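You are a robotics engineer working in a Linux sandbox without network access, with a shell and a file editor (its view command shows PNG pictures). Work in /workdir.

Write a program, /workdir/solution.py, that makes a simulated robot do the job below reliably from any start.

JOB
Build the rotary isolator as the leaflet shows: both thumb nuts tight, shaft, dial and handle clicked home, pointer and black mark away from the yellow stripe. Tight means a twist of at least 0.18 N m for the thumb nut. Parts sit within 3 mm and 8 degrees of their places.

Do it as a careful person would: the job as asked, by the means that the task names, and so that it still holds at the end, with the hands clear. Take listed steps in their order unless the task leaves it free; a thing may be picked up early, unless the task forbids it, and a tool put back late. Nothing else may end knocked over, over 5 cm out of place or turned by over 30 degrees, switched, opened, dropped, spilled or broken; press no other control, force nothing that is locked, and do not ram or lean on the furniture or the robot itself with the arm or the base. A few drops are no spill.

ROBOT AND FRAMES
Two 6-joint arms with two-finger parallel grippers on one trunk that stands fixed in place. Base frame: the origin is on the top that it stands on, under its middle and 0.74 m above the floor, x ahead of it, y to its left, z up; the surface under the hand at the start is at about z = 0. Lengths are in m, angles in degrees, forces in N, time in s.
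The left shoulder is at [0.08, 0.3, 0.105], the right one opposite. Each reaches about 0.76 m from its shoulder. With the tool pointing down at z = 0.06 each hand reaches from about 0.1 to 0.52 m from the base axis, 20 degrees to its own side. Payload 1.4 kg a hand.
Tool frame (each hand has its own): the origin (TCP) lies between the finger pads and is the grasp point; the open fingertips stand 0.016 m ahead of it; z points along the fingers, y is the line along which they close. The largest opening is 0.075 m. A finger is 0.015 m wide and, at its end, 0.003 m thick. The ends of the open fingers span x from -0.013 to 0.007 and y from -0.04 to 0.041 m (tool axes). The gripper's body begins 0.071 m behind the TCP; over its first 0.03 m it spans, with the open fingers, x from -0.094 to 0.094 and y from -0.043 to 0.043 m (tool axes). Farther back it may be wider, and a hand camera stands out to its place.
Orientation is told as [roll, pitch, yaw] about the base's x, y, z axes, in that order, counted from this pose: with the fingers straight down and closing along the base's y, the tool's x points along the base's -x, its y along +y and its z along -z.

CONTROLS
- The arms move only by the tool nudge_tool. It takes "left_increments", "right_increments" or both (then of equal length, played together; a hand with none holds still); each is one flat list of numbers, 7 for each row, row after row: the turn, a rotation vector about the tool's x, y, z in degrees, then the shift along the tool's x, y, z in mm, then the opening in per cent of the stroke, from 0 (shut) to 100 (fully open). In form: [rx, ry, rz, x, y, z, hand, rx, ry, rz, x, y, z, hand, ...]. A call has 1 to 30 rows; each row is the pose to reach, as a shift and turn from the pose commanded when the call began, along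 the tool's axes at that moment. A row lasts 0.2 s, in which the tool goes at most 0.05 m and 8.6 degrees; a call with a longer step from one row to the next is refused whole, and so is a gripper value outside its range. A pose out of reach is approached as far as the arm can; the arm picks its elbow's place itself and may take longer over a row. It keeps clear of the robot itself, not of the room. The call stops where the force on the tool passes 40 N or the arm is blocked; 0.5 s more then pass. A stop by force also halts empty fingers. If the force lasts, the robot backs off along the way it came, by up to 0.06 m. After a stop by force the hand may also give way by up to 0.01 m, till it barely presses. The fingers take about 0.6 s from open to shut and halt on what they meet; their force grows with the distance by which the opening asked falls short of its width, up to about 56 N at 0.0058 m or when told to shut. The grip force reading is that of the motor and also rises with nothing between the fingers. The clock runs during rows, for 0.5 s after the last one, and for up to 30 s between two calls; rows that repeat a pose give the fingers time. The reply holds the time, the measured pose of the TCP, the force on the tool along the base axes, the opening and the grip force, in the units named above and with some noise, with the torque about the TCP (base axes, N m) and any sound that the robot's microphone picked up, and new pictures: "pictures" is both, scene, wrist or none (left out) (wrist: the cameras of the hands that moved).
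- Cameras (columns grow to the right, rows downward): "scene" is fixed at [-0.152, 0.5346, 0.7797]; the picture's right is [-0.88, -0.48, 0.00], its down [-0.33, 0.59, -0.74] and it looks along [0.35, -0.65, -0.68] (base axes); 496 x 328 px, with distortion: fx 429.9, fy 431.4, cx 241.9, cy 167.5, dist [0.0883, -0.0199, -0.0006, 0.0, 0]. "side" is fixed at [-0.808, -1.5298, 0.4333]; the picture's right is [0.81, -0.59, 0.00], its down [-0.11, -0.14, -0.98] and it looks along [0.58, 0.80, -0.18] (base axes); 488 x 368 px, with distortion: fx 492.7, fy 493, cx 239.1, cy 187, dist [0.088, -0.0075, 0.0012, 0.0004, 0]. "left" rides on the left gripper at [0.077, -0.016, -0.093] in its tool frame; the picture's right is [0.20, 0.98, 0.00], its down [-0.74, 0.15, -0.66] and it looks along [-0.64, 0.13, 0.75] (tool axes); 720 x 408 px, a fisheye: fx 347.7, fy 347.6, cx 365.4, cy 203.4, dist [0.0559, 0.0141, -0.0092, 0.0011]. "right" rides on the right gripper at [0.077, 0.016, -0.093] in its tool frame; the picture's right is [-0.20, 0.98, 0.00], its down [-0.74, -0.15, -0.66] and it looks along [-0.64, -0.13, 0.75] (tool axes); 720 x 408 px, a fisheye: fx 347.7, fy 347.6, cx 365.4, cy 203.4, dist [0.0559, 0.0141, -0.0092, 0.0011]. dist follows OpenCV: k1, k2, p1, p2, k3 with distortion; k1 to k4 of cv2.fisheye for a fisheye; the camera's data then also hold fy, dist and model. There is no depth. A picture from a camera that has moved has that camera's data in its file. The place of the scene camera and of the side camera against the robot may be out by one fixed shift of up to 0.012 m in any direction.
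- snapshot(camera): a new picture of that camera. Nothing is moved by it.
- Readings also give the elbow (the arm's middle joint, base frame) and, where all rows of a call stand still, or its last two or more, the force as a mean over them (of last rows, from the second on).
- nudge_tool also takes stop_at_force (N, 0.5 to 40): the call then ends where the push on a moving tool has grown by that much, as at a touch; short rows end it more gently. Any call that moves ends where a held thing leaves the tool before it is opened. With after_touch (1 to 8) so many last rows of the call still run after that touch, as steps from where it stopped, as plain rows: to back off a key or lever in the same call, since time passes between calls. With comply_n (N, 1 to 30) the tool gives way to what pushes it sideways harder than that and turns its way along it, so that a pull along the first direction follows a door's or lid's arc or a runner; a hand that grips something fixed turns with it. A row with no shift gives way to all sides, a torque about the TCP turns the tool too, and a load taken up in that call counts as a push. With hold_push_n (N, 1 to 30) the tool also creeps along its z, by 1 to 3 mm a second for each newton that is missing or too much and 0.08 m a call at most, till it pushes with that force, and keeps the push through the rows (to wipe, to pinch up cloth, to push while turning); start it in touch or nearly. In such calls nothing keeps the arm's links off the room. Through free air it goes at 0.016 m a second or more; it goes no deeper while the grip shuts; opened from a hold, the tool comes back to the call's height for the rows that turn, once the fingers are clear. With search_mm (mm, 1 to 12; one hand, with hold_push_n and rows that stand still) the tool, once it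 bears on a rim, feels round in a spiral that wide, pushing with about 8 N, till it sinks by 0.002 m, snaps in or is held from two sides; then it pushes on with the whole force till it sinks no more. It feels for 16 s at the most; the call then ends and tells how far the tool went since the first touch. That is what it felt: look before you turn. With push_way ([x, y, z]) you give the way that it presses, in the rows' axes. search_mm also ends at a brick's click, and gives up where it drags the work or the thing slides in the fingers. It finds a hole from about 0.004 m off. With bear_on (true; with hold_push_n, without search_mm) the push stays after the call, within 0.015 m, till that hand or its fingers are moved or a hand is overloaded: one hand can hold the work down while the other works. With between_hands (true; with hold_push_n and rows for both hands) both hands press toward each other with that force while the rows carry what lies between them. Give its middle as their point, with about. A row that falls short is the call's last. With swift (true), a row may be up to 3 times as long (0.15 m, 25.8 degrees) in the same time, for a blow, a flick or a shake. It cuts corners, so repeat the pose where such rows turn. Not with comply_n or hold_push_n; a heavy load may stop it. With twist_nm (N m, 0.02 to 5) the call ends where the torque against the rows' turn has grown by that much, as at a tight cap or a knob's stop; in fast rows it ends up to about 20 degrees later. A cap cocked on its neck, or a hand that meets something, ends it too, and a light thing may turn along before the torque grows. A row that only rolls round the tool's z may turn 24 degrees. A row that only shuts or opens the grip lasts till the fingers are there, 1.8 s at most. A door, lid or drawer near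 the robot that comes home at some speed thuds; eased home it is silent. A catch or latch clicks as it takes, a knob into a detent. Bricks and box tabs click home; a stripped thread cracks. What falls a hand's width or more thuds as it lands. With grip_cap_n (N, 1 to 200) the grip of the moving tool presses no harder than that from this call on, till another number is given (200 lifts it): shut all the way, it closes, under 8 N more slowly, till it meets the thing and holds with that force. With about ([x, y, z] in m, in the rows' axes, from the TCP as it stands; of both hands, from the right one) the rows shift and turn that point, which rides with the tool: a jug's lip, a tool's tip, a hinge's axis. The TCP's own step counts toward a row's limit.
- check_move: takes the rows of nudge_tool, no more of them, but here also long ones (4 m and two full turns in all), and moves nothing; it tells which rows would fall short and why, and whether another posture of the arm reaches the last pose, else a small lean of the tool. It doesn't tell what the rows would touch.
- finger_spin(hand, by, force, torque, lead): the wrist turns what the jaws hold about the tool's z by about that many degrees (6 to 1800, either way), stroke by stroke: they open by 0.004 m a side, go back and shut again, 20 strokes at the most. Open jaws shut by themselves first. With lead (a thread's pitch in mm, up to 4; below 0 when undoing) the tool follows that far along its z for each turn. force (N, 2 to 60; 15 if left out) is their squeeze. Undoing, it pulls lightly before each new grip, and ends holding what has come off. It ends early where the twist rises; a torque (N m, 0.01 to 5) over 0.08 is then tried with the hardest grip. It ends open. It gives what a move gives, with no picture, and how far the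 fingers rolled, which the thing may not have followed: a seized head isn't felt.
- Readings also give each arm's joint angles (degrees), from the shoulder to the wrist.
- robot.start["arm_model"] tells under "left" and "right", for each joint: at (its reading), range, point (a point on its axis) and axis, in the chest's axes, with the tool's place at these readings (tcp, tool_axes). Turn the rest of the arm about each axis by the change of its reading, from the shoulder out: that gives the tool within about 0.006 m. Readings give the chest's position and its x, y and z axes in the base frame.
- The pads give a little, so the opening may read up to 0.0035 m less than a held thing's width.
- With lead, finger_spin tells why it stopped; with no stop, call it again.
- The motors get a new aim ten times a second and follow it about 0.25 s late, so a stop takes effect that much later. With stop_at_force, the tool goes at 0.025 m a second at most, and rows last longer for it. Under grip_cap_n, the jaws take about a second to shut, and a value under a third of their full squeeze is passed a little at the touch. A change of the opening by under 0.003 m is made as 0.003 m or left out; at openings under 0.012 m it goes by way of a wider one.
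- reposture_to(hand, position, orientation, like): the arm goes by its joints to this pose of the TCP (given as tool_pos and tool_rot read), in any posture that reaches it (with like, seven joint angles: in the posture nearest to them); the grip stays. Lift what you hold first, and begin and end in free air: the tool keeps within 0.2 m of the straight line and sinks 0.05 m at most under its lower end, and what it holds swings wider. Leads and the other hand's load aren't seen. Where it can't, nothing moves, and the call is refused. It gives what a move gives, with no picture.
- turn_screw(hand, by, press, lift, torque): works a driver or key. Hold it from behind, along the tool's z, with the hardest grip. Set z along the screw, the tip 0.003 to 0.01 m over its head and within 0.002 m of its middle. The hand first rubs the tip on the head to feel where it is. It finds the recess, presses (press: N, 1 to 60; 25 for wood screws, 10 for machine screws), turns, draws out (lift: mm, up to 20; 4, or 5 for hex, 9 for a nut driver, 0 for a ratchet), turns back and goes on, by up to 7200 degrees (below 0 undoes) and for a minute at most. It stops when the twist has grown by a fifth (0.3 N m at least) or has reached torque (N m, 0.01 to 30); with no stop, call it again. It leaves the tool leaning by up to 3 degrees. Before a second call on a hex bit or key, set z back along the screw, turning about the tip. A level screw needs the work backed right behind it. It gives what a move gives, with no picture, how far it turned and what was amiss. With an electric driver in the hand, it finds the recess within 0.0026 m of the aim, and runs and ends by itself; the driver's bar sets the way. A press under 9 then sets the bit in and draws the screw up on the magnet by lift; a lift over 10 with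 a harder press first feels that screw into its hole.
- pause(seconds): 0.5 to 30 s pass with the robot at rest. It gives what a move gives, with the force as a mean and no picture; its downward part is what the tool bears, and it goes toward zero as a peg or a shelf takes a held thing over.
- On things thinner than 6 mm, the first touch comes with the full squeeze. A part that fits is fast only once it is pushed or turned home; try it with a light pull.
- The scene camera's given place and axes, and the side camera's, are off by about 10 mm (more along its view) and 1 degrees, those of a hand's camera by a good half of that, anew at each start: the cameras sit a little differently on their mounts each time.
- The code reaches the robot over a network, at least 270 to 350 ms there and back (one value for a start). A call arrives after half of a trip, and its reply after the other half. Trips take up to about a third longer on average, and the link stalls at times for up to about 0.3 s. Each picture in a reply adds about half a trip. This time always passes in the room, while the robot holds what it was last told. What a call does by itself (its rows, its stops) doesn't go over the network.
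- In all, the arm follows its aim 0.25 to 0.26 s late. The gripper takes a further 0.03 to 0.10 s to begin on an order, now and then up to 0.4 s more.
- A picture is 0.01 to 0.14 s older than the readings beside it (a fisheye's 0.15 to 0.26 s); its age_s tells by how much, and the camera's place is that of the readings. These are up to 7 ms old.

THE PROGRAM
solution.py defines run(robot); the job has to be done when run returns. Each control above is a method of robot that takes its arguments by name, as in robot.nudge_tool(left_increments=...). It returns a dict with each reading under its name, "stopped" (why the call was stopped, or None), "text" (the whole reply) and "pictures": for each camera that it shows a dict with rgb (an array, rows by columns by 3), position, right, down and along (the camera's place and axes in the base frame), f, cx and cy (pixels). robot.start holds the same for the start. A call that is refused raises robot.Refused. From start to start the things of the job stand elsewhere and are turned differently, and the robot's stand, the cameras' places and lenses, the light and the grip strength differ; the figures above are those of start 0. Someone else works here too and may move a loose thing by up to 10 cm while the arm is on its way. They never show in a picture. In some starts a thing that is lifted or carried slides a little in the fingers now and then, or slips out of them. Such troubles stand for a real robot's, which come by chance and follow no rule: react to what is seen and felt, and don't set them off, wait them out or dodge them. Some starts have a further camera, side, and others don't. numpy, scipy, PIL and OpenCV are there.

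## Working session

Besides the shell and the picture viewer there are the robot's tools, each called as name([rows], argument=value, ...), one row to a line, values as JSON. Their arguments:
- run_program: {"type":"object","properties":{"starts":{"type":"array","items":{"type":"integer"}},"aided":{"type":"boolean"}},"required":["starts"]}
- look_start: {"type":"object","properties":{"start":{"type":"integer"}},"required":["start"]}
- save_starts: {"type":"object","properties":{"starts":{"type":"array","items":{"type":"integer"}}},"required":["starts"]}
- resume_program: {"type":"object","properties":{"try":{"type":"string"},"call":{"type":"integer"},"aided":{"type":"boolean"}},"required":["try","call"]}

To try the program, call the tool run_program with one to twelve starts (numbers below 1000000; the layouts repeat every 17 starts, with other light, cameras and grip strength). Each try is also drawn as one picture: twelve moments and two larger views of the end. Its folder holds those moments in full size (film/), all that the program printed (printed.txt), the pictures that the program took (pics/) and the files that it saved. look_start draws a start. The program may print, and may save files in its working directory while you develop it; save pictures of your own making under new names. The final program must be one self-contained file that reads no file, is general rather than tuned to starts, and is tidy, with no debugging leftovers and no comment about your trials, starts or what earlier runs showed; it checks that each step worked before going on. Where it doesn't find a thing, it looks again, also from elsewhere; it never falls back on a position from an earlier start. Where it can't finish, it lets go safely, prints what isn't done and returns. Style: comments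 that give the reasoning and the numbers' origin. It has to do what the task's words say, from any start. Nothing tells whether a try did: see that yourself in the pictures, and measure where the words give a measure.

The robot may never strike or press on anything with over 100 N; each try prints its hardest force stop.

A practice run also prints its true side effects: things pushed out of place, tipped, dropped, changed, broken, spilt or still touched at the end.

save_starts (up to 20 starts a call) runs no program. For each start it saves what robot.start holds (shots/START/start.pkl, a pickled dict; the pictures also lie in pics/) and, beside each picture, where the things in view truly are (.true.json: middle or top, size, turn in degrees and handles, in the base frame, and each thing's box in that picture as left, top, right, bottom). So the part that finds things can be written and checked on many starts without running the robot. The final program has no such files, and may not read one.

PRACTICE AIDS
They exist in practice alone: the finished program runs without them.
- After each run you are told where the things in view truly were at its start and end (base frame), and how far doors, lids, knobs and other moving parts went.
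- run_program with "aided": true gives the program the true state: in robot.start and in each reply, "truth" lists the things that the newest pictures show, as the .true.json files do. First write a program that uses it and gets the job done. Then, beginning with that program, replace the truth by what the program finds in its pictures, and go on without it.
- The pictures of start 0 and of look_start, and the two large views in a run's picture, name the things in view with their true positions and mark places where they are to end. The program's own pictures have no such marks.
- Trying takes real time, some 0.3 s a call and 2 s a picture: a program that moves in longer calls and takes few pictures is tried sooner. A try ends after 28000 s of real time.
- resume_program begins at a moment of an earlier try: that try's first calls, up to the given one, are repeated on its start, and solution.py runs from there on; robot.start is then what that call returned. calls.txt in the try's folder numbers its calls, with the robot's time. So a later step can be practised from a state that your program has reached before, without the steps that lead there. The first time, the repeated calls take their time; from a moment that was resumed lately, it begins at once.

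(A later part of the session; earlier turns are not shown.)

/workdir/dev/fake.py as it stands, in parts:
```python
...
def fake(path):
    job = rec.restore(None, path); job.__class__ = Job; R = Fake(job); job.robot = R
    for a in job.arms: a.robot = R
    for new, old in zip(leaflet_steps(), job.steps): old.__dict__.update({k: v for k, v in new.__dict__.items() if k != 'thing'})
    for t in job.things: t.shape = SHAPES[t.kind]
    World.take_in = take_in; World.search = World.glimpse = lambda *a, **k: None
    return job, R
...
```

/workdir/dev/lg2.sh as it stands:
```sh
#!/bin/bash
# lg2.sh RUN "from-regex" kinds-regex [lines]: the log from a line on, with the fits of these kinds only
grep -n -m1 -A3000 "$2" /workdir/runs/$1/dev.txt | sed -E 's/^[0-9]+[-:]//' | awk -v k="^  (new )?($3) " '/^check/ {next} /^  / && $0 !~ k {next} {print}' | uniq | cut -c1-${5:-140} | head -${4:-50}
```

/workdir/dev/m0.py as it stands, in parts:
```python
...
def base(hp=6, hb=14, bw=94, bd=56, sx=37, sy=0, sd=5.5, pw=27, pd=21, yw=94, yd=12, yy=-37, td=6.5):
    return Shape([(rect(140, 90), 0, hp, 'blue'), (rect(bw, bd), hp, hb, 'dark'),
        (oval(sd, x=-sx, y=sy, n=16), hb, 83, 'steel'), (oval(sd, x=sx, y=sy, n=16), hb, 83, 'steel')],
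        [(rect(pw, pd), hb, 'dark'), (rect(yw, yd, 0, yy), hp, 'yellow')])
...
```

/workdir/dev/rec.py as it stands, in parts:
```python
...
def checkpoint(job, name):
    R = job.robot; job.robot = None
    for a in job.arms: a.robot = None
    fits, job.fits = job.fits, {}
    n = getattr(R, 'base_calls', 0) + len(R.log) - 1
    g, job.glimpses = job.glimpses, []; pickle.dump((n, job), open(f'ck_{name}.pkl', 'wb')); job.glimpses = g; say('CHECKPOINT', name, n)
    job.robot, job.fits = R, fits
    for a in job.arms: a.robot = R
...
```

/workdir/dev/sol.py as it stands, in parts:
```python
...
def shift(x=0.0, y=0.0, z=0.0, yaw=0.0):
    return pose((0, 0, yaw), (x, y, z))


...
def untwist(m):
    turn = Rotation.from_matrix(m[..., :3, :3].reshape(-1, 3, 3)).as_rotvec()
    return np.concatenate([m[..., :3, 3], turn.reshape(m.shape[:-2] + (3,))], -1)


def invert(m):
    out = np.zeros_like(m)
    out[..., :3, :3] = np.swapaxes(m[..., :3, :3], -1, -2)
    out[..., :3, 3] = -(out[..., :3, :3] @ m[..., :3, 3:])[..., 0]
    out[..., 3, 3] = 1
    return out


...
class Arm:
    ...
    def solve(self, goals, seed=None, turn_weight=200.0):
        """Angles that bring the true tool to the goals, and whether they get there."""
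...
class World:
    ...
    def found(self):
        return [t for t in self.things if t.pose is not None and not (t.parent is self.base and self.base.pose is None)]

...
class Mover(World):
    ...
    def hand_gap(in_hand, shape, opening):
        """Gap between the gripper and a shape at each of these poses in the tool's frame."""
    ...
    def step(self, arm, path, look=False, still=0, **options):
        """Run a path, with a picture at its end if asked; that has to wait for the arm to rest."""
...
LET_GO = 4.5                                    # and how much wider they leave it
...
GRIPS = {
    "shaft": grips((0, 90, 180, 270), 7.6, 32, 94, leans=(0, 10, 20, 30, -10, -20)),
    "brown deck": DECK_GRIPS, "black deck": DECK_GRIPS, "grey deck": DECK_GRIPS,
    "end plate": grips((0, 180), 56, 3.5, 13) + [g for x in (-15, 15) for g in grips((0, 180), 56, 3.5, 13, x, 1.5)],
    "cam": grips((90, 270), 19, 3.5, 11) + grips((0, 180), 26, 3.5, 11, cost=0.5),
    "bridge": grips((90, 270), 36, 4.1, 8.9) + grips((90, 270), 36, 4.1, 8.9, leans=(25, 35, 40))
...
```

run_program(starts=[32,35,36,43,46,49,48,50,51,55,56,57])

```text
start 32: the program ran to its end; ended at 2023 s after 981 calls; force stops 0; side effects: none; picture: runs/037_start32/film.png
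truly, at the start (base frame, m): contact deck middle [0.46, 0.237, 0.008], turned -14.0 degrees; contact bridge middle [0.199, -0.142, 0.005], turned 37.0 degrees; switch cam middle [0.421, -0.126, 0.006], turned 31.0 degrees; contact deck middle [0.377, 0.386, 0.008], turned 159.0 degrees; contact bridge middle [0.301, -0.388, 0.005], turned 131.0 degrees; switch cam middle [0.251, 0.085, 0.006], turned 123.0 degrees; contact deck middle [0.152, -0.056, 0.008], turned -85.0 degrees; contact bridge middle [0.127, -0.358, 0.005], turned 66.0 degrees; switch cam middle [0.111, -0.175, 0.006], turned -113.0 degrees; end plate middle [0.145, 0.161, 0.007], turned 90.0 degrees; square shaft middle [0.374, -0.016, 0.047], turned -86.0 degrees; thumb nut middle [0.246, -0.228, 0.007], turned 165.0 degrees; thumb nut middle [0.265, -0.171, 0.007], turned -143.0 degrees; dial plate middle [0.358, -0.255, 0.012], turned 10.0 degrees; switch handle middle [0.211, -0.379, 0.015], turned 40.0 degrees; leaflet middle [0.562, -0.101, 0.133], turned -91.0 degrees
truly, at the end (base frame, m): contact deck middle [0.293, -0.043, 0.024], turned -97.0 degrees; contact bridge middle [0.273, -0.04, 0.025], turned -97.0 degrees; switch cam middle [0.294, -0.043, 0.041], turned 84.0 degrees; contact deck middle [0.294, -0.043, 0.04], turned -96.0 degrees; contact bridge middle [0.274, -0.041, 0.041], turned 84.0 degrees; switch cam middle [0.294, -0.043, 0.025], turned 83.0 degrees; contact deck middle [0.294, -0.042, 0.056], turned -98.0 degrees; contact bridge middle [0.273, -0.039, 0.057], turned -97.0 degrees; switch cam middle [0.294, -0.043, 0.057], turned -97.0 degrees; end plate middle [0.294, -0.043, 0.07], turned 84.0 degrees; square shaft middle [0.294, -0.043, 0.057], turned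 -97.0 degrees; thumb nut middle [0.289, -0.081, 0.076], turned 86.0 degrees; thumb nut middle [0.298, -0.005, 0.076], turned -49.0 degrees; dial plate middle [0.336, -0.232, 0.012], turned -74.0 degrees; switch handle middle [0.211, -0.379, 0.015], turned 40.0 degrees; leaflet middle [0.562, -0.101, 0.133], turned -91.0 degrees
black deck: the fingers don't get down round the black deck
cam: the cam can't be taken from this side
cam: the cam can't be taken from this side
cam: the cam can't be taken from this side
dial: the dial does not click home
dial: the dial does not click home
dial: the dial does not click home
dial: the dial does not click home
dial: the dial does not click home
dial: the dial does not click home
dial: the dial does not click home
dial: the dial does not click home
dial: the dial does not click home
dial: the dial does not click home
dial: the dial does not click home
dial: the dial does not click home
STOP 12 tries at the dial failed
done 13 cpu 158 wall 3808 MB 258

start 35: the program ran to its end; ended at 1580 s after 725 calls; force stops 0; side effects: none; picture: runs/037_start35/film.png
truly, at the start (base frame, m): contact deck middle [0.194, 0.112, 0.008], turned -102.0 degrees; contact bridge middle [0.158, -0.168, 0.005], turned -44.0 degrees; switch cam middle [0.169, -0.092, 0.006], turned -11.0 degrees; contact deck middle [-0.006, -0.199, 0.008], turned 61.0 degrees; contact bridge middle [0.349, -0.411, 0.005], turned -92.0 degrees; switch cam middle [0.358, -0.302, 0.006], turned -78.0 degrees; contact deck middle [0.075, 0.069, 0.008], turned -65.0 degrees; contact bridge middle [0.246, -0.303, 0.005], turned -87.0 degrees; switch cam middle [0.479, -0.467, 0.006], turned -140.0 degrees; end plate middle [0.23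, -0.034, 0.007], turned -15.0 degrees; square shaft middle [0.185, -0.245, 0.047], turned -10.0 degrees; thumb nut middle [0.534, -0.313, 0.007], turned 93.0 degrees; thumb nut middle [0.584, -0.367, 0.007], turned -135.0 degrees; dial plate middle [0.439, -0.259, 0.012], turned -12.0 degrees; switch handle middle [0.445, -0.593, 0.015], turned -141.0 degrees; isolator base middle [0.315, -0.18, 0.042], turned -45.0 degrees
truly, at the end (base frame, m): contact deck middle [0.328, -0.181, 0.024], turned -56.0 degrees; contact bridge middle [0.311, -0.193, 0.041], turned 124.0 degrees; switch cam middle [0.328, -0.182, 0.041], turned -56.0 degrees; contact deck middle [0.329, -0.182, 0.04], turned -56.0 degrees; contact bridge middle [0.312, -0.193, 0.057], turned -57.0 degrees; switch cam middle [0.328, -0.181, 0.025], turned -56.0 degrees; contact deck middle [0.329, -0.182, 0.056], turned -56.0 degrees; contact bridge middle [0.311, -0.192, 0.025], turned -56.0 degrees; switch cam middle [0.328, -0.182, 0.057], turned -56.0 degrees; end plate middle [0.328, -0.181, 0.07], turned 124.0 degrees; square shaft middle [0.328, -0.182, 0.057], turned -56.0 degrees; thumb nut middle [0.307, -0.15, 0.076], turned 92.0 degrees; thumb nut middle [0.349, -0.213, 0.076], turned -177.0 degrees; dial plate middle [0.328, -0.182, 0.083], turned -56.0 degrees; switch handle middle [0.329, -0.181, 0.109], turned -56.0 degrees; isolator base middle [0.328, -0.182, 0.042], turned -56.0 degrees
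black deck: the black deck can't be taken from this side
black deck: the black deck can't be taken from this side
black deck: the black deck can't be taken from this side
black deck: the black deck can't be taken from this side
done 15 cpu 153 wall 2870 MB 287

start 36: the program ran to its end; ended at 1443 s after 659 calls; force stops 0; side effects: none; picture: runs/037_start36/film.png
truly, at the start (base frame, m): contact deck middle [0.221, 0.074, 0.008], turned 133.0 degrees; contact bridge middle [0.216, -0.414, 0.005], turned 161.0 degrees; switch cam middle [0.405, -0.19, 0.006], turned -103.0 degrees; contact deck middle [0.358, -0.005, 0.008], turned -144.0 degrees; contact bridge middle [0.296, -0.477, 0.005], turned -156.0 degrees; switch cam middle [0.106, -0.2, 0.006], turned -140.0 degrees; contact deck middle [0.185, 0.213, 0.008], turned 38.0 degrees; contact bridge middle [0.253, -0.573, 0.005], turned -95.0 degrees; switch cam middle [0.145, -0.35, 0.006], turned -179.0 degrees; end plate middle [0.148, -0.105, 0.007], turned -103.0 degrees; square shaft middle [0.222, -0.043, 0.047], turned -123.0 degrees; thumb nut middle [0.164, -0.564, 0.007], turned 39.0 degrees; thumb nut middle [0.412, -0.257, 0.007], turned 59.0 degrees; dial plate middle [0.291, -0.317, 0.012], turned -157.0 degrees; switch handle middle [0.405, -0.447, 0.015], turned 124.0 degrees; isolator base middle [0.295, -0.15, 0.042], turned -90.0 degrees
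truly, at the end (base frame, m): contact deck middle [0.294, -0.148, 0.024], turned -92.0 degrees; contact bridge middle [0.274, -0.148, 0.025], turned -92.0 degrees; switch cam middle [0.294, -0.149, 0.025], turned -92.0 degrees; contact deck middle [0.293, -0.149, 0.04], turned -91.0 degrees; contact bridge middle [0.272, -0.148, 0.041], turned -91.0 degrees; switch cam middle [0.293, -0.149, 0.041], turned 88.0 degrees; contact deck middle [0.294, -0.149, 0.056], turned -91.0 degrees; switch cam middle [0.294, -0.149, 0.057], turned -92.0 degrees; end plate middle [0.294, -0.149, 0.07], turned -91.0 degrees; square shaft middle [0.293, -0.149, 0.057], turned -92.0 degrees; thumb nut middle [0.293, -0.187, 0.076], turned 86.0 degrees; thumb nut middle [0.294, -0.111, 0.076], turned -151.0 degrees; dial plate middle [0.293, -0.149, 0.083], turned -91.0 degrees; switch handle middle [0.294, -0.149, 0.109], turned -91.0 degrees; isolator base middle [0.293, -0.149, 0.042], turned -91.0 degrees; leaflet middle [0.567, -0.069, 0.133], turned -86.0 degrees
done 15 cpu 124 wall 2706 MB 266

start 43: the program ran to its end; ended at 1585 s after 730 calls; force stops 0; side effects: none; picture: runs/037_start43/film.png
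truly, at the start (base frame, m): contact deck middle [0.378, -0.006, 0.008], turned 10.0 degrees; contact bridge middle [0.399, -0.145, 0.005], turned 129.0 degrees; switch cam middle [0.411, -0.376, 0.006], turned 174.0 degrees; contact deck middle [0.17, -0.11, 0.008], turned -134.0 degrees; contact bridge middle [0.399, -0.309, 0.005], turned 66.0 degrees; switch cam middle [0.263, -0.406, 0.006], turned -73.0 degrees; contact deck middle [0.143, 0.059, 0.008], turned 89.0 degrees; contact bridge middle [0.242, -0.355, 0.005], turned -106.0 degrees; switch cam middle [0.349, -0.441, 0.006], turned -99.0 degrees; end plate middle [0.302, 0.209, 0.007], turned 140.0 degrees; square shaft middle [0.277, -0.025, 0.047], turned -114.0 degrees; thumb nut middle [0.335, -0.332, 0.007], turned -24.0 degrees; thumb nut middle [0.306, -0.554, 0.007], turned -122.0 degrees; dial plate middle [0.186, -0.422, 0.012], turned 101.0 degrees; switch handle middle [0.151, -0.281, 0.015], turned -119.0 degrees; isolator base middle [0.295, -0.15, 0.042], turned -90.0 degrees
truly, at the end (base frame, m): contact deck middle [0.294, -0.147, 0.024], turned -96.0 degrees; contact bridge middle [0.274, -0.145, 0.025], turned -95.0 degrees; switch cam middle [0.294, -0.146, 0.025], turned -96.0 degrees; contact deck middle [0.293, -0.147, 0.04], turned -96.0 degrees; contact bridge middle [0.273, -0.145, 0.041], turned 84.0 degrees; switch cam middle [0.294, -0.146, 0.041], turned -96.0 degrees; contact deck middle [0.294, -0.146, 0.056], turned -95.0 degrees; contact bridge middle [0.274, -0.144, 0.057], turned -95.0 degrees; switch cam middle [0.294, -0.146, 0.057], turned -96.0 degrees; end plate middle [0.294, -0.147, 0.07], turned 85.0 degrees; square shaft middle [0.293, -0.146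, 0.057], turned 84.0 degrees; thumb nut middle [0.297, -0.109, 0.076], turned 115.0 degrees; thumb nut middle [0.29, -0.184, 0.076], turned 116.0 degrees; dial plate middle [0.293, -0.147, 0.083], turned -95.0 degrees; switch handle middle [0.294, -0.147, 0.109], turned -95.0 degrees; leaflet middle [0.588, -0.182, 0.133], turned -97.0 degrees
brown deck: the right arm was stopped: stopped in row 6 (right hand): the held thing left the tool; the commanded pose is now the measured one
cam: the cam is no longer where it was seen
end plate: the fingers don't get down round the end plate
done 15 cpu 145 wall 2838 MB 263

start 46: the program ran to its end; ended at 695 s after 319 calls; force stops 1, the hardest at 40 N; side effects: is deck3 is still touched; picture: runs/037_start46/film.png
truly, at the start (base frame, m): contact deck middle [0.07, -0.095, 0.008], turned 14.0 degrees; contact bridge middle [0.197, -0.093, 0.005], turned -117.0 degrees; switch cam middle [0.295, -0.298, 0.006], turned 155.0 degrees; contact deck middle [0.138, 0.1, 0.008], turned -61.0 degrees; contact bridge middle [0.37, -0.497, 0.005], turned -109.0 degrees; switch cam middle [0.301, -0.059, 0.006], turned 126.0 degrees; contact deck middle [0.002, 0.137, 0.008], turned -129.0 degrees; contact bridge middle [0.225, -0.366, 0.005], turned -58.0 degrees; switch cam middle [0.181, -0.323, 0.006], turned 164.0 degrees; end plate middle [0.412, -0.103, 0.007], turned 125.0 degrees; square shaft middle [0.176, -0.184, 0.047], turned -24.0 degrees; thumb nut middle [0.603, -0.295, 0.007], turned -59.0 degrees; thumb nut middle [0.379, -0.325, 0.007], turned -25.0 degrees; dial plate middle [0.444, -0.243, 0.012], turned -31.0 degrees; switch handle middle [0.586, -0.434, 0.015], turned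 13.0 degrees; isolator base middle [0.315, -0.18, 0.042], turned -45.0 degrees
truly, at the end (base frame, m): contact deck middle [0.315, -0.18, 0.024], turned -45.0 degrees; contact bridge middle [0.3, -0.195, 0.025], turned -46.0 degrees; switch cam middle [0.315, -0.18, 0.026], turned 135.0 degrees; contact deck middle [0.315, -0.18, 0.04], turned -45.0 degrees; contact bridge middle [0.37, -0.497, 0.005], turned -109.0 degrees; switch cam middle [0.315, -0.18, 0.042], turned 135.0 degrees; contact deck middle [0.002, 0.138, 0.029], turned -129.0 degrees; contact bridge middle [0.301, -0.194, 0.041], turned -45.0 degrees; switch cam middle [0.181, -0.323, 0.006], turned 164.0 degrees; end plate middle [0.412, -0.103, 0.007], turned 125.0 degrees; square shaft middle [0.315, -0.18, 0.057], turned -45.0 degrees; thumb nut middle [0.603, -0.295, 0.007], turned -59.0 degrees; thumb nut middle [0.379, -0.325, 0.007], turned -25.0 degrees; dial plate middle [0.444, -0.243, 0.012], turned -31.0 degrees; switch handle middle [0.586, -0.434, 0.015], turned 13.0 degrees; isolator base middle [0.315, -0.18, 0.042], turned -45.0 degrees
survey: the left arm was stopped: stopped in row 20 (left hand): the arm was blocked; the commanded pose is now the measured one
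survey: the left arm was stopped: stopped in row 15 (left hand): the arm was blocked; the commanded pose is now the measured one
survey: the left arm was stopped: stopped in row 4 (left hand): the arm was blocked; the commanded pose is now the measured one
survey: the left arm was stopped: stopped in row 5 (left hand): the force on the tool passed its limit at 40 N (the readings are from after the stop); the comma
grey deck: the right arm finds no free way
grey deck: the right arm finds no free way
grey deck: the right arm finds no free way
grey deck: the right arm finds no free way
grey deck: the right arm finds no free way
grey deck: the right arm finds no free way
grey deck: the right arm finds no free way
grey deck: the right arm finds no free way
grey deck: the right arm finds no free way
grey deck: the right arm finds no free way
grey deck: the right arm finds no free way
grey deck: the right arm finds no free way
STOP 12 tries at the grey deck failed
The right hand is not put away: the right arm finds no free way
done 7 cpu 106 wall 1101 MB 277

start 49: the program ran to its end; ended at 1715 s after 791 calls; force stops 0; side effects: none; picture: runs/037_start49/film.png
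truly, at the start (base frame, m): contact deck middle [0.46, 0.237, 0.008], turned -14.0 degrees; contact bridge middle [0.199, -0.142, 0.005], turned 37.0 degrees; switch cam middle [0.421, -0.126, 0.006], turned 31.0 degrees; contact deck middle [0.377, 0.386, 0.008], turned 159.0 degrees; contact bridge middle [0.301, -0.388, 0.005], turned 131.0 degrees; switch cam middle [0.251, 0.085, 0.006], turned 123.0 degrees; contact deck middle [0.152, -0.056, 0.008], turned -85.0 degrees; contact bridge middle [0.127, -0.358, 0.005], turned 66.0 degrees; switch cam middle [0.111, -0.175, 0.006], turned -113.0 degrees; end plate middle [0.145, 0.161, 0.007], turned 90.0 degrees; square shaft middle [0.374, -0.016, 0.047], turned -86.0 degrees; thumb nut middle [0.246, -0.228, 0.007], turned 165.0 degrees; thumb nut middle [0.265, -0.171, 0.007], turned -143.0 degrees; dial plate middle [0.358, -0.255, 0.012], turned 10.0 degrees; switch handle middle [0.211, -0.379, 0.015], turned 40.0 degrees; leaflet middle [0.562, -0.101, 0.133], turned -91.0 degrees
truly, at the end (base frame, m): contact deck middle [0.277, -0.031, 0.024], turned -110.0 degrees; contact bridge middle [0.258, -0.023, 0.025], turned -111.0 degrees; switch cam middle [0.277, -0.031, 0.041], turned 70.0 degrees; contact deck middle [0.277, -0.031, 0.04], turned -111.0 degrees; contact bridge middle [0.258, -0.024, 0.041], turned 69.0 degrees; switch cam middle [0.277, -0.031, 0.025], turned 69.0 degrees; contact deck middle [0.277, -0.031, 0.056], turned -111.0 degrees; contact bridge middle [0.258, -0.024, 0.057], turned -111.0 degrees; switch cam middle [0.277, -0.031, 0.057], turned 70.0 degrees; end plate middle [0.277, -0.032, 0.07], turned 70.0 degrees; square shaft middle [0.277, -0.031, 0.057],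 turned -110.0 degrees; thumb nut middle [0.264, -0.067, 0.076], turned -24.0 degrees; thumb nut middle [0.291, 0.004, 0.076], turned -23.0 degrees; dial plate middle [0.277, -0.031, 0.083], turned -110.0 degrees; switch handle middle [0.278, -0.032, 0.109], turned -110.0 degrees; leaflet middle [0.562, -0.101, 0.133], turned -91.0 degrees
black deck: the right arm finds no free way
black deck: the right arm finds no free way
black deck: the right arm finds no free way
cam: the cam can't be taken from this side
cam: the cam can't be taken from this side
cam: the cam can't be taken from this side
done 15 cpu 170 wall 3233 MB 265

start 48: the program ran to its end; ended at 549 s after 261 calls; force stops 0; side effects: none; picture: runs/037_start48/film.png
truly, at the start (base frame, m): contact deck middle [0.122, 0.148, 0.008], turned -103.0 degrees; contact bridge middle [0.3, -0.46, 0.005], turned -68.0 degrees; switch cam middle [0.169, -0.543, 0.006], turned -92.0 degrees; contact deck middle [0.264, 0.05, 0.008], turned 44.0 degrees; contact bridge middle [0.184, -0.181, 0.005], turned 85.0 degrees; switch cam middle [0.156, -0.11, 0.006], turned -178.0 degrees; contact deck middle [0.418, 0.167, 0.008], turned 17.0 degrees; contact bridge middle [0.337, -0.548, 0.005], turned 0.0 degrees; switch cam middle [0.111, -0.432, 0.006], turned -8.0 degrees; end plate middle [0.41, -0.111, 0.007], turned -104.0 degrees; square shaft middle [0.202, -0.059, 0.047], turned -79.0 degrees; thumb nut middle [0.35, -0.399, 0.007], turned 68.0 degrees; thumb nut middle [0.281, -0.602, 0.007], turned -55.0 degrees; dial plate middle [0.304, -0.285, 0.012], turned 91.0 degrees; switch handle middle [0.408, -0.221, 0.015], turned 121.0 degrees; isolator base middle [0.295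, -0.15, 0.042], turned -90.0 degrees
truly, at the end (base frame, m): contact deck middle [0.296, -0.151, 0.024], turned -90.0 degrees; contact bridge middle [0.3, -0.46, 0.005], turned -68.0 degrees; switch cam middle [0.169, -0.543, 0.006], turned -92.0 degrees; contact deck middle [0.295, -0.149, 0.04], turned -90.0 degrees; contact bridge middle [0.275, -0.151, 0.025], turned 90.0 degrees; switch cam middle [0.295, -0.15, 0.026], turned 90.0 degrees; contact deck middle [0.418, 0.167, 0.008], turned 17.0 degrees; contact bridge middle [0.337, -0.548, 0.005], turned 0.0 degrees; switch cam middle [0.295, -0.15, 0.042], turned 90.0 degrees; end plate middle [0.41, -0.111, 0.007], turned -104.0 degrees; square shaft middle [0.295, -0.15, 0.057], turned -90.0 degrees; thumb nut middle [0.35, -0.399, 0.007], turned 68.0 degrees; thumb nut middle [0.281, -0.602, 0.007], turned -55.0 degrees; dial plate middle [0.304, -0.285, 0.012], turned 91.0 degrees; switch handle middle [0.408, -0.221, 0.015], turned 121.0 degrees; isolator base middle [0.295, -0.15, 0.042], turned -90.0 degrees
black deck: the fingers don't get down round the black deck
bridge: the hand can't bring the bridge to its place
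bridge: the hand can't bring the bridge to its place
bridge: the hand can't bring the bridge to its place
bridge: the hand can't bring the bridge to its place
bridge: the hand can't bring the bridge to its place
bridge: the hand can't bring the bridge to its place
bridge: the hand can't bring the bridge to its place
bridge: the hand can't bring the bridge to its place
bridge: the hand can't bring the bridge to its place
bridge: the hand can't bring the bridge to its place
bridge: the hand can't bring the bridge to its place
bridge: the hand can't bring the bridge to its place
STOP 12 tries at the bridge failed
done 6 cpu 54 wall 868 MB 277

start 50: the program ran to its end; ended at 1466 s after 660 calls; force stops 0; side effects: none; picture: runs/037_start50/film.png
truly, at the start (base frame, m): contact deck middle [0.327, 0.076, 0.008], turned -97.0 degrees; contact bridge middle [0.184, -0.115, 0.005], turned 41.0 degrees; switch cam middle [0.37, -0.062, 0.006], turned 20.0 degrees; contact deck middle [0.086, 0.124, 0.008], turned -6.0 degrees; contact bridge middle [0.439, -0.443, 0.005], turned 145.0 degrees; switch cam middle [0.171, -0.267, 0.006], turned -17.0 degrees; contact deck middle [0.218, 0.173, 0.008], turned -13.0 degrees; contact bridge middle [0.25, -0.395, 0.005], turned -23.0 degrees; switch cam middle [0.4, -0.199, 0.006], turned 90.0 degrees; end plate middle [0.165, -0.028, 0.007], turned 74.0 degrees; square shaft middle [0.26, -0.039, 0.047], turned -103.0 degrees; thumb nut middle [0.331, -0.533, 0.007], turned -80.0 degrees; thumb nut middle [0.32, -0.411, 0.007], turned 151.0 degrees; dial plate middle [0.389, -0.278, 0.012], turned 78.0 degrees; switch handle middle [0.152, -0.195, 0.015], turned -95.0 degrees; leaflet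 middle [0.58, -0.213, 0.133], turned -89.0 degrees
truly, at the end (base frame, m): contact deck middle [0.295, -0.148, 0.024], turned -92.0 degrees; contact bridge middle [0.275, -0.147, 0.025], turned -92.0 degrees; switch cam middle [0.295, -0.148, 0.025], turned -91.0 degrees; contact deck middle [0.295, -0.148, 0.04], turned -92.0 degrees; contact bridge middle [0.274, -0.148, 0.057], turned -92.0 degrees; switch cam middle [0.294, -0.149, 0.057], turned -92.0 degrees; contact deck middle [0.294, -0.149, 0.056], turned -92.0 degrees; contact bridge middle [0.274, -0.147, 0.041], turned 88.0 degrees; switch cam middle [0.295, -0.149, 0.041], turned 89.0 degrees; end plate middle [0.295, -0.149, 0.07], turned 88.0 degrees; square shaft middle [0.294, -0.149, 0.057], turned -92.0 degrees; thumb nut middle [0.293, -0.187, 0.076], turned 178.0 degrees; thumb nut middle [0.296, -0.111, 0.076], turned 136.0 degrees; dial plate middle [0.294, -0.149, 0.083], turned -92.0 degrees; switch handle middle [0.295, -0.149, 0.109], turned -92.0 degrees; leaflet middle [0.58, -0.213, 0.133], turned -89.0 degrees
brown deck: the brown deck can't be taken from this side
done 15 cpu 124 wall 2714 MB 274

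start 51: the program ran to its end; ended at 1411 s after 631 calls; force stops 0; side effects: none; picture: runs/037_start51/film.png
truly, at the start (base frame, m): contact deck middle [0.058, -0.145, 0.008], turned -56.0 degrees; contact bridge middle [0.332, -0.11, 0.005], turned -144.0 degrees; switch cam middle [0.177, -0.389, 0.006], turned 169.0 degrees; contact deck middle [0.284, 0.037, 0.008], turned -104.0 degrees; contact bridge middle [0.356, -0.478, 0.005], turned 43.0 degrees; switch cam middle [0.239, -0.56, 0.006], turned -120.0 degrees; contact deck middle [0.216, 0.161, 0.008], turned -133.0 degrees; contact bridge middle [0.418, -0.435, 0.005], turned -26.0 degrees; switch cam middle [0.132, -0.459, 0.006], turned -84.0 degrees; end plate middle [0.144, 0.011, 0.007], turned 80.0 degrees; square shaft middle [0.213, -0.038, 0.047], turned -88.0 degrees; thumb nut middle [0.341, -0.171, 0.007], turned 25.0 degrees; thumb nut middle [0.346, -0.223, 0.007], turned 20.0 degrees; dial plate middle [0.255, -0.352, 0.012], turned 87.0 degrees; switch handle middle [0.273, -0.506, 0.015], turned 162.0 degrees; isolator base middle [0.245, -0.2, 0.042], turned -90.0 degrees
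truly, at the end (base frame, m): contact deck middle [0.245, -0.201, 0.024], turned -90.0 degrees; contact bridge middle [0.225, -0.201, 0.025], turned -90.0 degrees; switch cam middle [0.245, -0.2, 0.025], turned -90.0 degrees; contact deck middle [0.245, -0.201, 0.04], turned -90.0 degrees; contact bridge middle [0.225, -0.2, 0.057], turned 89.0 degrees; switch cam middle [0.245, -0.201, 0.057], turned -90.0 degrees; contact deck middle [0.245, -0.2, 0.056], turned -91.0 degrees; contact bridge middle [0.224, -0.201, 0.041], turned -90.0 degrees; switch cam middle [0.245, -0.201, 0.041], turned -90.0 degrees; end plate middle [0.244, -0.201, 0.07], turned -90.0 degrees; square shaft middle [0.245, -0.201, 0.057], turned -90.0 degrees; thumb nut middle [0.245, -0.163, 0.076], turned -4.0 degrees; thumb nut middle [0.245, -0.239, 0.076], turned -11.0 degrees; dial plate middle [0.245, -0.201, 0.083], turned -90.0 degrees; switch handle middle [0.245, -0.201, 0.109], turned -89.0 degrees; isolator base middle [0.245, -0.201, 0.042], turned -90.0 degrees
handle: the handle does not click home
done 15 cpu 116 wall 2649 MB 273

start 55: the program ran to its end; ended at 1554 s after 732 calls; force stops 0; side effects: none; picture: runs/037_start55/film.png
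truly, at the start (base frame, m): contact deck middle [0.149, -0.038, 0.008], turned -141.0 degrees; contact bridge middle [0.121, -0.393, 0.005], turned -1.0 degrees; switch cam middle [0.43, -0.431, 0.006], turned -167.0 degrees; contact deck middle [0.344, 0.195, 0.008], turned -132.0 degrees; contact bridge middle [0.242, -0.48, 0.005], turned 31.0 degrees; switch cam middle [0.28, -0.589, 0.006], turned 100.0 degrees; contact deck middle [0.131, 0.085, 0.008], turned -8.0 degrees; contact bridge middle [0.424, -0.125, 0.005], turned 38.0 degrees; switch cam middle [0.145, -0.171, 0.006], turned 62.0 degrees; end plate middle [0.313, 0.072, 0.007], turned 85.0 degrees; square shaft middle [0.33, -0.025, 0.047], turned -71.0 degrees; thumb nut middle [0.413, -0.288, 0.007], turned 68.0 degrees; thumb nut middle [0.229, -0.365, 0.007], turned 178.0 degrees; dial plate middle [0.157, -0.291, 0.012], turned -117.0 degrees; switch handle middle [0.354, -0.474, 0.015], turned -157.0 degrees; leaflet middle [0.578, -0.18, 0.133], turned -90.0 degrees
truly, at the end (base frame, m): contact deck middle [0.295, -0.15, 0.024], turned -90.0 degrees; contact bridge middle [0.275, -0.15, 0.058], turned -90.0 degrees; switch cam middle [0.295, -0.15, 0.041], turned -91.0 degrees; contact deck middle [0.295, -0.149, 0.04], turned -90.0 degrees; contact bridge middle [0.275, -0.149, 0.041], turned 90.0 degrees; switch cam middle [0.295, -0.15, 0.057], turned 89.0 degrees; contact deck middle [0.295, -0.15, 0.056], turned -90.0 degrees; contact bridge middle [0.275, -0.15, 0.025], turned 90.0 degrees; switch cam middle [0.295, -0.15, 0.025], turned -91.0 degrees; end plate middle [0.295, -0.15, 0.07], turned 90.0 degrees; square shaft middle [0.295, -0.15, 0.057], turned -91.0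 degrees; thumb nut middle [0.295, -0.112, 0.076], turned 51.0 degrees; thumb nut middle [0.295, -0.188, 0.076], turned 141.0 degrees; dial plate middle [0.295, -0.15, 0.083], turned -90.0 degrees; switch handle middle [0.295, -0.15, 0.109], turned -90.0 degrees; leaflet middle [0.578, -0.18, 0.133], turned -90.0 degrees
brown deck: the brown deck does not go on
cam: the right arm was stopped: stopped in row 17 (right hand): the held thing left the tool; the commanded pose is now the measured one
nut: the nut does not go on
handle: the right arm was stopped: stopped in row 10 (right hand): the held thing left the tool; the commanded pose is now the measured one
done 15 cpu 133 wall 2924 MB 284

start 56: the program ran to its end; ended at 1553 s after 716 calls; force stops 0; side effects: none; picture: runs/037_start56/film.png
truly, at the start (base frame, m): contact deck middle [0.15, -0.089, 0.008], turned 151.0 degrees; contact bridge middle [0.143, -0.006, 0.005], turned 143.0 degrees; switch cam middle [0.351, -0.289, 0.006], turned 178.0 degrees; contact deck middle [0.374, 0.076, 0.008], turned -75.0 degrees; contact bridge middle [0.235, -0.436, 0.005], turned 67.0 degrees; switch cam middle [0.27, -0.337, 0.006], turned -112.0 degrees; contact deck middle [0.401, 0.294, 0.008], turned 133.0 degrees; contact bridge middle [0.17, -0.299, 0.005], turned 45.0 degrees; switch cam middle [0.436, -0.185, 0.006], turned -119.0 degrees; end plate middle [0.27, 0.194, 0.007], turned 173.0 degrees; square shaft middle [0.332, -0.01, 0.047], turned -62.0 degrees; thumb nut middle [0.408, -0.399, 0.007], turned -84.0 degrees; thumb nut middle [0.39, -0.493, 0.007], turned 71.0 degrees; dial plate middle [0.276, -0.274, 0.012], turned -104.0 degrees; switch handle middle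 [0.205, -0.531, 0.015], turned 13.0 degrees; isolator base middle [0.295, -0.15, 0.042], turned -90.0 degrees
truly, at the end (base frame, m): contact deck middle [0.298, -0.148, 0.024], turned -92.0 degrees; contact bridge middle [0.277, -0.147, 0.025], turned 88.0 degrees; switch cam middle [0.298, -0.149, 0.041], turned -92.0 degrees; contact deck middle [0.297, -0.148, 0.04], turned -93.0 degrees; contact bridge middle [0.277, -0.147, 0.057], turned 87.0 degrees; switch cam middle [0.298, -0.149, 0.057], turned -92.0 degrees; contact deck middle [0.297, -0.148, 0.056], turned -93.0 degrees; contact bridge middle [0.277, -0.147, 0.041], turned 87.0 degrees; switch cam middle [0.298, -0.149, 0.025], turned -92.0 degrees; end plate middle [0.298, -0.149, 0.07], turned -92.0 degrees; square shaft middle [0.297, -0.149, 0.057], turned -92.0 degrees; thumb nut middle [0.299, -0.111, 0.076], turned 87.0 degrees; thumb nut middle [0.296, -0.187, 0.076], turned 129.0 degrees; dial plate middle [0.297, -0.149, 0.083], turned -92.0 degrees; switch handle middle [0.298, -0.149, 0.109], turned -92.0 degrees; isolator base middle [0.297, -0.149, 0.042], turned -92.0 degrees
shaft: the shaft does not go on
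bridge: the bridge is no longer where it was seen
done 15 cpu 142 wall 2866 MB 267

start 57: the program ran to its end; ended at 1600 s after 693 calls; force stops 0; side effects: none; picture: runs/037_start57/film.png
truly, at the start (base frame, m): contact deck middle [0.17, -0.049, 0.008], turned 17.0 degrees; contact bridge middle [0.359, -0.495, 0.005], turned -152.0 degrees; switch cam middle [0.327, -0.345, 0.006], turned 53.0 degrees; contact deck middle [0.325, 0.041, 0.008], turned 4.0 degrees; contact bridge middle [0.249, -0.406, 0.005], turned -77.0 degrees; switch cam middle [0.377, -0.307, 0.006], turned -57.0 degrees; contact deck middle [0.288, 0.223, 0.008], turned 46.0 degrees; contact bridge middle [0.394, -0.261, 0.005], turned 150.0 degrees; switch cam middle [0.193, -0.348, 0.006], turned -136.0 degrees; end plate middle [0.157, 0.103, 0.007], turned -162.0 degrees; square shaft middle [0.306, -0.038, 0.047], turned -123.0 degrees; thumb nut middle [0.165, -0.42, 0.007], turned 23.0 degrees; thumb nut middle [0.384, -0.194, 0.007], turned -82.0 degrees; dial plate middle [0.148, -0.207, 0.012], turned 132.0 degrees; switch handle middle [0.14, -0.494, 0.015], turned -40.0 degrees; leaflet middle [0.567, -0.254, 0.133], turned -86.0 degrees
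truly, at the end (base frame, m): contact deck middle [0.296, -0.199, 0.024], turned -91.0 degrees; contact bridge middle [0.276, -0.198, 0.057], turned -91.0 degrees; switch cam middle [0.296, -0.199, 0.041], turned 89.0 degrees; contact deck middle [0.297, -0.199, 0.04], turned -91.0 degrees; contact bridge middle [0.276, -0.198, 0.041], turned -91.0 degrees; switch cam middle [0.296, -0.199, 0.025], turned -91.0 degrees; contact deck middle [0.297, -0.199, 0.056], turned -91.0 degrees; contact bridge middle [0.276, -0.199, 0.025], turned 89.0 degrees; switch cam middle [0.296, -0.199, 0.057], turned -91.0 degrees; end plate middle [0.297, -0.2, 0.07], turned -91.0 degrees; square shaft middle [0.296, -0.199, 0.057], turned -91.0 degrees; thumb nut middle [0.295, -0.237, 0.076], turned -121.0 degrees; thumb nut middle [0.297, -0.161, 0.076], turned 25.0 degrees; dial plate middle [0.296, -0.199, 0.083], turned -91.0 degrees; switch handle middle [0.297, -0.199, 0.109], turned -92.0 degrees; leaflet middle [0.567, -0.254, 0.133], turned -86.0 degrees
dial: the right arm falls short of its aim
dial: the dial can't be taken from this side
dial: the dial can't be taken from this side
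done 15 cpu 145 wall 2933 MB 268
```

```bash
cd /workdir; grep -E "CHECKP" runs/037_start32/dev.txt | sed 's/CHECKPOINT//' | tr '\n' ' '; echo; bash dev/lg2.sh 037_start32 "^CHECKPOINT 13" "dial" 400 200 | grep -vE "^settle|^held|^slides" | cut -c1-170 | head -56
```

```text
 e 41  1 75  2 137  3 170  4 199  5 266  6 294  7 319  8 361  9 420  10 465  11 505  12 583  13 699 
CHECKPOINT 13 699
STEP  dial 0
fetch  dial ((0.0, 270, 20, 0, 0, 0), np.float64(2.3))
PIC 189 call 701
  dial           r m=0.89 e=0.85 b=0.98 k=0.85 n=180 r=175 3.17 1.0
PIC 190 call 704
  dial           r m=0.88 e=0.84 b=0.97 k=0.86 n=180 r=157 5.34 1.0
shut  54.9 54.8
PIC 191 call 708
  dial           r m=0.80 e=0.73 b=0.86 k=0.90 n=161 r=142 0.78 0.84
PIC 192 call 711
  dial           r m=0.87 e=0.82 b=0.95 k=0.88 n=162 r=141 4.25 0.84
at  [-0.19  0.33 46.64 -0.03 -0.14  0.21]
PIC 193 call 714
  dial           r m=0.88 e=0.83 b=0.95 k=0.89 n=164 r=141 1.35 0.84
sink  [0.   0.01 0.56] [2.7 1.4 0.6] None
at  [-0.12  0.05 30.57  0.09  0.22 -0.14]
sink  [ 0.08 -0.53  1.07] [2.  1.9 0.8] None
sink  [0.58 0.34 0.37] [0.4 1.1 1.4] None
sink  [-0.1   0.5   1.36] [1.  0.9 1.2] None
sink  [-0.2   0.08  0.77] [1.4 1.6 2.4] None
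at  [-0.2  -0.16  0.78  0.09  0.31 -0.21]
press  4 [-0.01 -0.24 -0.76] [0.6 1.1 9.3] 
press  7 [-0.31 -0.05 -1.16] [ 0.3  0.4 13.6] 
press  9 [-0.43 -0.06 -1.47] [-0.5  1.5 17.5] 
press  11 [-0.24 -0.37 -1.66] [-1.9 -0.1 20.1] 
press  13 [-0.24 -0.7  -2.44] [-2.3  0.1 24. ] 
press  15 [-0.74 -1.   -3.47] [-2.6 -0.9 25.1] 
TROUBLE  the dial does not click home
STEP  dial 1
PIC 194 call 732
  dial           r m=0.89 e=0.85 b=0.96 k=0.87 n=164 r=141 0.66 0.84
at  [-0.26 -0.1  46.39  0.1  -0.3  -0.28]
PIC 195 call 736
  dial           r m=0.88 e=0.83 b=0.96 k=0.87 n=164 r=141 0.81 0.84
sink  [-1.12 -1.39 -0.43] [-1.  -0.9 -0.9] None
at  [ 1.79 -1.13 29.54 -0.37 -0.51 -0.09]
sink  [ 0.08 -0.99 -1.52] [0.9 2.1 0.9] None
sink  [-0.01  0.25  0.18] [0.3 1.5 3.2] None
at  [-0.12 -0.18  0.17 -0.28 -0.23 -0.08]
press  4 [-0.11 -0.53 -0.76] [-0.6  2.2 11.6] 
press  7 [-0.63 -0.24 -1.28] [-0.4  1.8 17. ] 
press  9 [-0.24 -0.97 -1.73] [-1.1  0.2 21.3] 
press  11 [-0.44 -1.08 -2.15] [-1.9  1.  23.4] 
press  13 [-1.44 -1.9  -3.96] [-1.3  1.4 25.4] 
press  15 [-1.65 -2.03 -5.47] [-2.2  0.6 26.8] 
TROUBLE  the dial does not click home
STEP  dial 2
PIC 196 call 751
  dial           r m=0.87 e=0.83 b=0.95 k=0.88 n=164 r=141 0.98 0.84
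at  [-0.77  1.53 47.78 -0.05 -0.03 -0.26]
PIC 197 call 755
  dial           r m=0.88 e=0.84 b=0.96 k=0.88 n=164 r=141 0.62 0.84
sink  [ 0.79  0.06 -0.46] [ 0.  -0.4  0.5] None
at  [-0.27  0.78 29.55  0.    0.2   0.15]
sink  [1.04 0.91 0.95] [-0.3 -0.2  1.8] None
```

```bash
cd /workdir/dev; cat > t38.py <<'E'
import fake, rec, sys, parts
from sol import *
job, R = fake.fake(f'/workdir/runs/037_start48/ck_6.pkl'); rec.OUT[0] = sys.stdout
for t in job.found():
    if t.parent is job.base: print(t.kind, untwist(t.pose) * [1, 1, 1, 57, 57, 57])
arm = job.fitter; step = job.steps[6]
for g in GRIPS['bridge']:
    if g.key[1] == 90:
        out = []
        for seat in step.seat, step.seat @ shift(yaw=np.pi):
            tool = (job.base.world @ seat @ g.tool)[None]
            out.append([f'{t.kind[:5]} {job.hand_gap(invert(tool) @ t.world, t.shape, g.width + LET_GO)[0]:.1f}' for t in job.found() if t.parent is job.base and job.hand_gap(invert(tool) @ t.world, t.shape, g.width + LET_GO)[0] < 2.5] + [arm.solve(tool)[1][0]])
        print(g.key, out)
E
python t38.py
```

```text
shaft [  0.    -0.56   9.33   0.29   0.99 178.67]
brown deck [ 0.65  0.36 14.49 -0.22  0.21  0.3 ]
black deck [-0.59 -0.7  31.94 -0.68  0.42  0.78]
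cam [-0.05  0.3  18.57  0.98 -0.7   1.2 ]
cam [-0.23 -0.61 36.06  0.43 -0.44  1.42]
bridge [  0.85 -20.6   19.22   0.39   1.18 178.46]
(0.0, 90, 0, 0, 0, 0) [['black -0.1', np.False_], ['black -0.1', np.True_]]
(0.0, 90, 10, 0, 0, 0) [['black 0.0', np.False_], ['black 0.0', np.True_]]
(0.0, 90, 20, 0, 0, 0) [['black 0.2', np.False_], ['black 0.1', np.True_]]
(0.0, 90, 30, 0, 0, 0) [['black 0.3', np.False_], ['black 0.3', np.True_]]
(0.0, 90, 45, 0, 0, 0) [['black 0.5', np.False_], ['black 0.4', np.True_]]
(0.0, 90, -10, 0, 0, 0) [['black 0.1', np.False_], ['black -0.1', np.True_]]
(0.0, 90, -20, 0, 0, 0) [['black 0.0', np.False_], ['black -0.1', np.True_]]
(0.0, 90, -30, 0, 0, 0) [['black 0.0', np.False_], ['black -0.0', np.True_]]
(0.0, 90, 25, 0, 0, 0) [['black 0.2', np.False_], ['black 0.2', np.True_]]
(0.0, 90, 35, 0, 0, 0) [['black 0.4', np.False_], ['black 0.3', np.True_]]
(0.0, 90, 40, 0, 0, 0) [['black 0.4', np.False_], ['black 0.4', np.True_]]
```

```bash
cd /workdir/dev; cat > t41.py <<'E'
import sys, glob
for d in sorted(sum([glob.glob(f'/workdir/runs/{p}*') for p in sys.argv[2:]], [])):
    kind = None; out = []; n = 0
    for l in open(d + '/dev.txt'):
        if l.startswith('STEP'): kind = l.split()[1]
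        if kind != sys.argv[1]: continue
        if l.startswith('at '): at = [float(x) for x in l.split('[')[1].split(']')[0].split()]
        if l.startswith('held'): held = [float(x) for x in l.split('[')[1].split(']')[0].split()]
        if l.startswith('fetch'): grip = l.split('((')[1].split(', 0, 0, 0')[0]
        if l.startswith('press'):
            z = float(l.split('[')[1].split(']')[0].split()[2]); f = float(l.split('[')[2].split(']')[0].split()[2])
            if l.split()[1] == '4':
                n += 1
                if n > 4: break
                out.append(f'\n   {d[-2:]} ({grip}) hz {held[2]:.1f} at {at[0]:.1f},{at[1]:.1f},{at[2]:.1f} r{at[3]:.1f},{at[4]:.1f},{at[5]:.1f}:')
            out.append(f'{z + at[2]:.1f}/{f:.0f}' + ('*' if 'snap' in l else ''))
    print(' '.join(out), end='')
print()
E
python t41.py dial 036 037; python t41.py handle 036 037
```

```text
   37 (0.0) hz 29.0 at 0.3,0.1,1.1 r0.2,0.2,-0.0: 0.2/15 -1.3/19*
   41 (0.0) hz 28.2 at -0.4,0.1,0.6 r0.1,0.2,-0.0: 0.1/7 -0.7/15 -1.5/16 -2.4/22*
   42 (0.0) hz 29.4 at -0.6,-0.4,0.3 r0.0,0.2,0.1: -0.3/10 -1.0/16 -2.2/22*
   44 (0.0) hz 27.8 at -0.6,-0.2,0.3 r0.5,-0.2,-0.7: -0.7/14 -1.8/20*
   45 (0.0, 180, -30) hz 29.2 at -0.6,-0.9,2.2 r-0.4,0.1,-0.1: 2.0/8 1.3/16 -0.1/17 -1.5/20 -2.2/27 -2.5/24 
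   45 (0.0, 180, -30) hz 31.2 at -0.0,-1.6,1.5 r-0.2,-0.4,0.3: 1.2/9 0.8/13 -0.9/15 -1.7/15*
   47 (0.0) hz 28.0 at -0.2,0.4,0.6 r-0.0,0.0,0.1: -0.1/11 -0.5/19 -2.1/23*
   32 (0.0, 270, 20) hz 29.2 at -0.2,-0.2,0.8 r0.1,0.3,-0.2: 0.0/9 -0.4/14 -0.7/18 -0.9/20 -1.7/24 -2.7/25 
   32 (0.0, 270, 20) hz 29.2 at -0.1,-0.2,0.2 r-0.3,-0.2,-0.1: -0.6/12 -1.1/17 -1.6/21 -2.0/23 -3.8/25 -5.3/27 
   32 (0.0, 270, 20) hz 29.2 at -0.3,-0.1,0.5 r-0.1,0.1,0.4: -0.5/11 -0.9/18 -1.1/20 -1.8/24 -3.8/26 -5.1/26 
   32 (0.0, 270, 20) hz 29.2 at -0.3,-0.6,-0.0 r-0.1,-0.1,-0.3: -0.4/12 -1.2/19 -1.5/22 -2.4/23 -4.0/26 -6.1/26
   35 (0.0, 180) hz 27.3 at -0.1,-0.4,0.8 r0.5,0.4,0.1: -0.2/12 -0.9/15 -1.6/22*
   36 (0.0) hz 30.2 at 0.7,0.4,0.8 r0.2,0.2,-0.1: -0.1/12 -0.8/18 -1.2/21*
   43 (0.0) hz 29.2 at 0.6,0.1,0.9 r-0.2,-0.1,-0.1: 0.1/12 -0.3/17 -1.1/20*
   49 (0.0, 270, 20) hz 28.9 at -0.6,-1.6,3.0 r-0.2,0.4,0.2: 2.8/10 1.9/12 1.4/16 0.6/20*
   50 (0.0) hz 29.2 at -0.4,-0.1,0.4 r0.1,0.2,0.0: -0.5/9 -1.2/16 -1.9/19*
   51 (0.0) hz 29.7 at -0.6,0.2,0.9 r0.3,0.1,-0.0: -0.1/14 -1.2/20*
   37 (0.0, 180, -10) hz 20.6 at -0.5,-0.8,0.7 r0.2,0.1,0.4: 0.1/9 -0.7/16 -1.7/19 -3.5/20*
   41 (0.0, 270) hz 30.5 at -0.2,-0.7,0.1 r-0.2,-0.2,0.1: -0.5/13 -1.9/18*
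   42 (0.0) hz 18.9 at -0.0,0.4,0.8 r0.0,-0.0,-0.2: -0.3/9 -1.8/16*
   44 (0.0, 45, -30) hz 21.1 at 0.6,0.4,0.6 r0.3,-0.9,0.4: -1.0/7 -1.6/13 -1.9/15 -3.0/18*
   45 (0.0, 270) hz 32.5 at -0.4,-0.1,0.5 r-0.1,0.2,-0.0: -1.0/11 -1.5/14 -2.4/19*
   47 (0.0) hz 19.4 at -0.1,-0.4,0.5 r-0.3,-0.1,0.1: -0.4/11 -1.8/20*
   35 (0.0, 270, 10) hz 30.7 at -0.2,-0.3,0.9 r0.3,0.0,-0.0: 0.1/11 -0.9/17*
   36 (0.0) hz 19.4 at -0.4,-0.8,0.6 r0.2,-0.4,0.2: 0.1/12 -1.1/14*Traceback (most recent call last):
  File "/workdir/dev/t41.py", line 9, in <module>
    if l.startswith('fetch'): grip = l.split('((')[1].split(', 0, 0, 0')[0]
                                     ~~~~~~~~~~~~~^^^
IndexError: list index out of range
Traceback (most recent call last):
  File "/workdir/dev/t41.py", line 9, in <module>
    if l.startswith('fetch'): grip = l.split('((')[1].split(', 0, 0, 0')[0]
                                     ~~~~~~~~~~~~~^^^
IndexError: list index out of range
```

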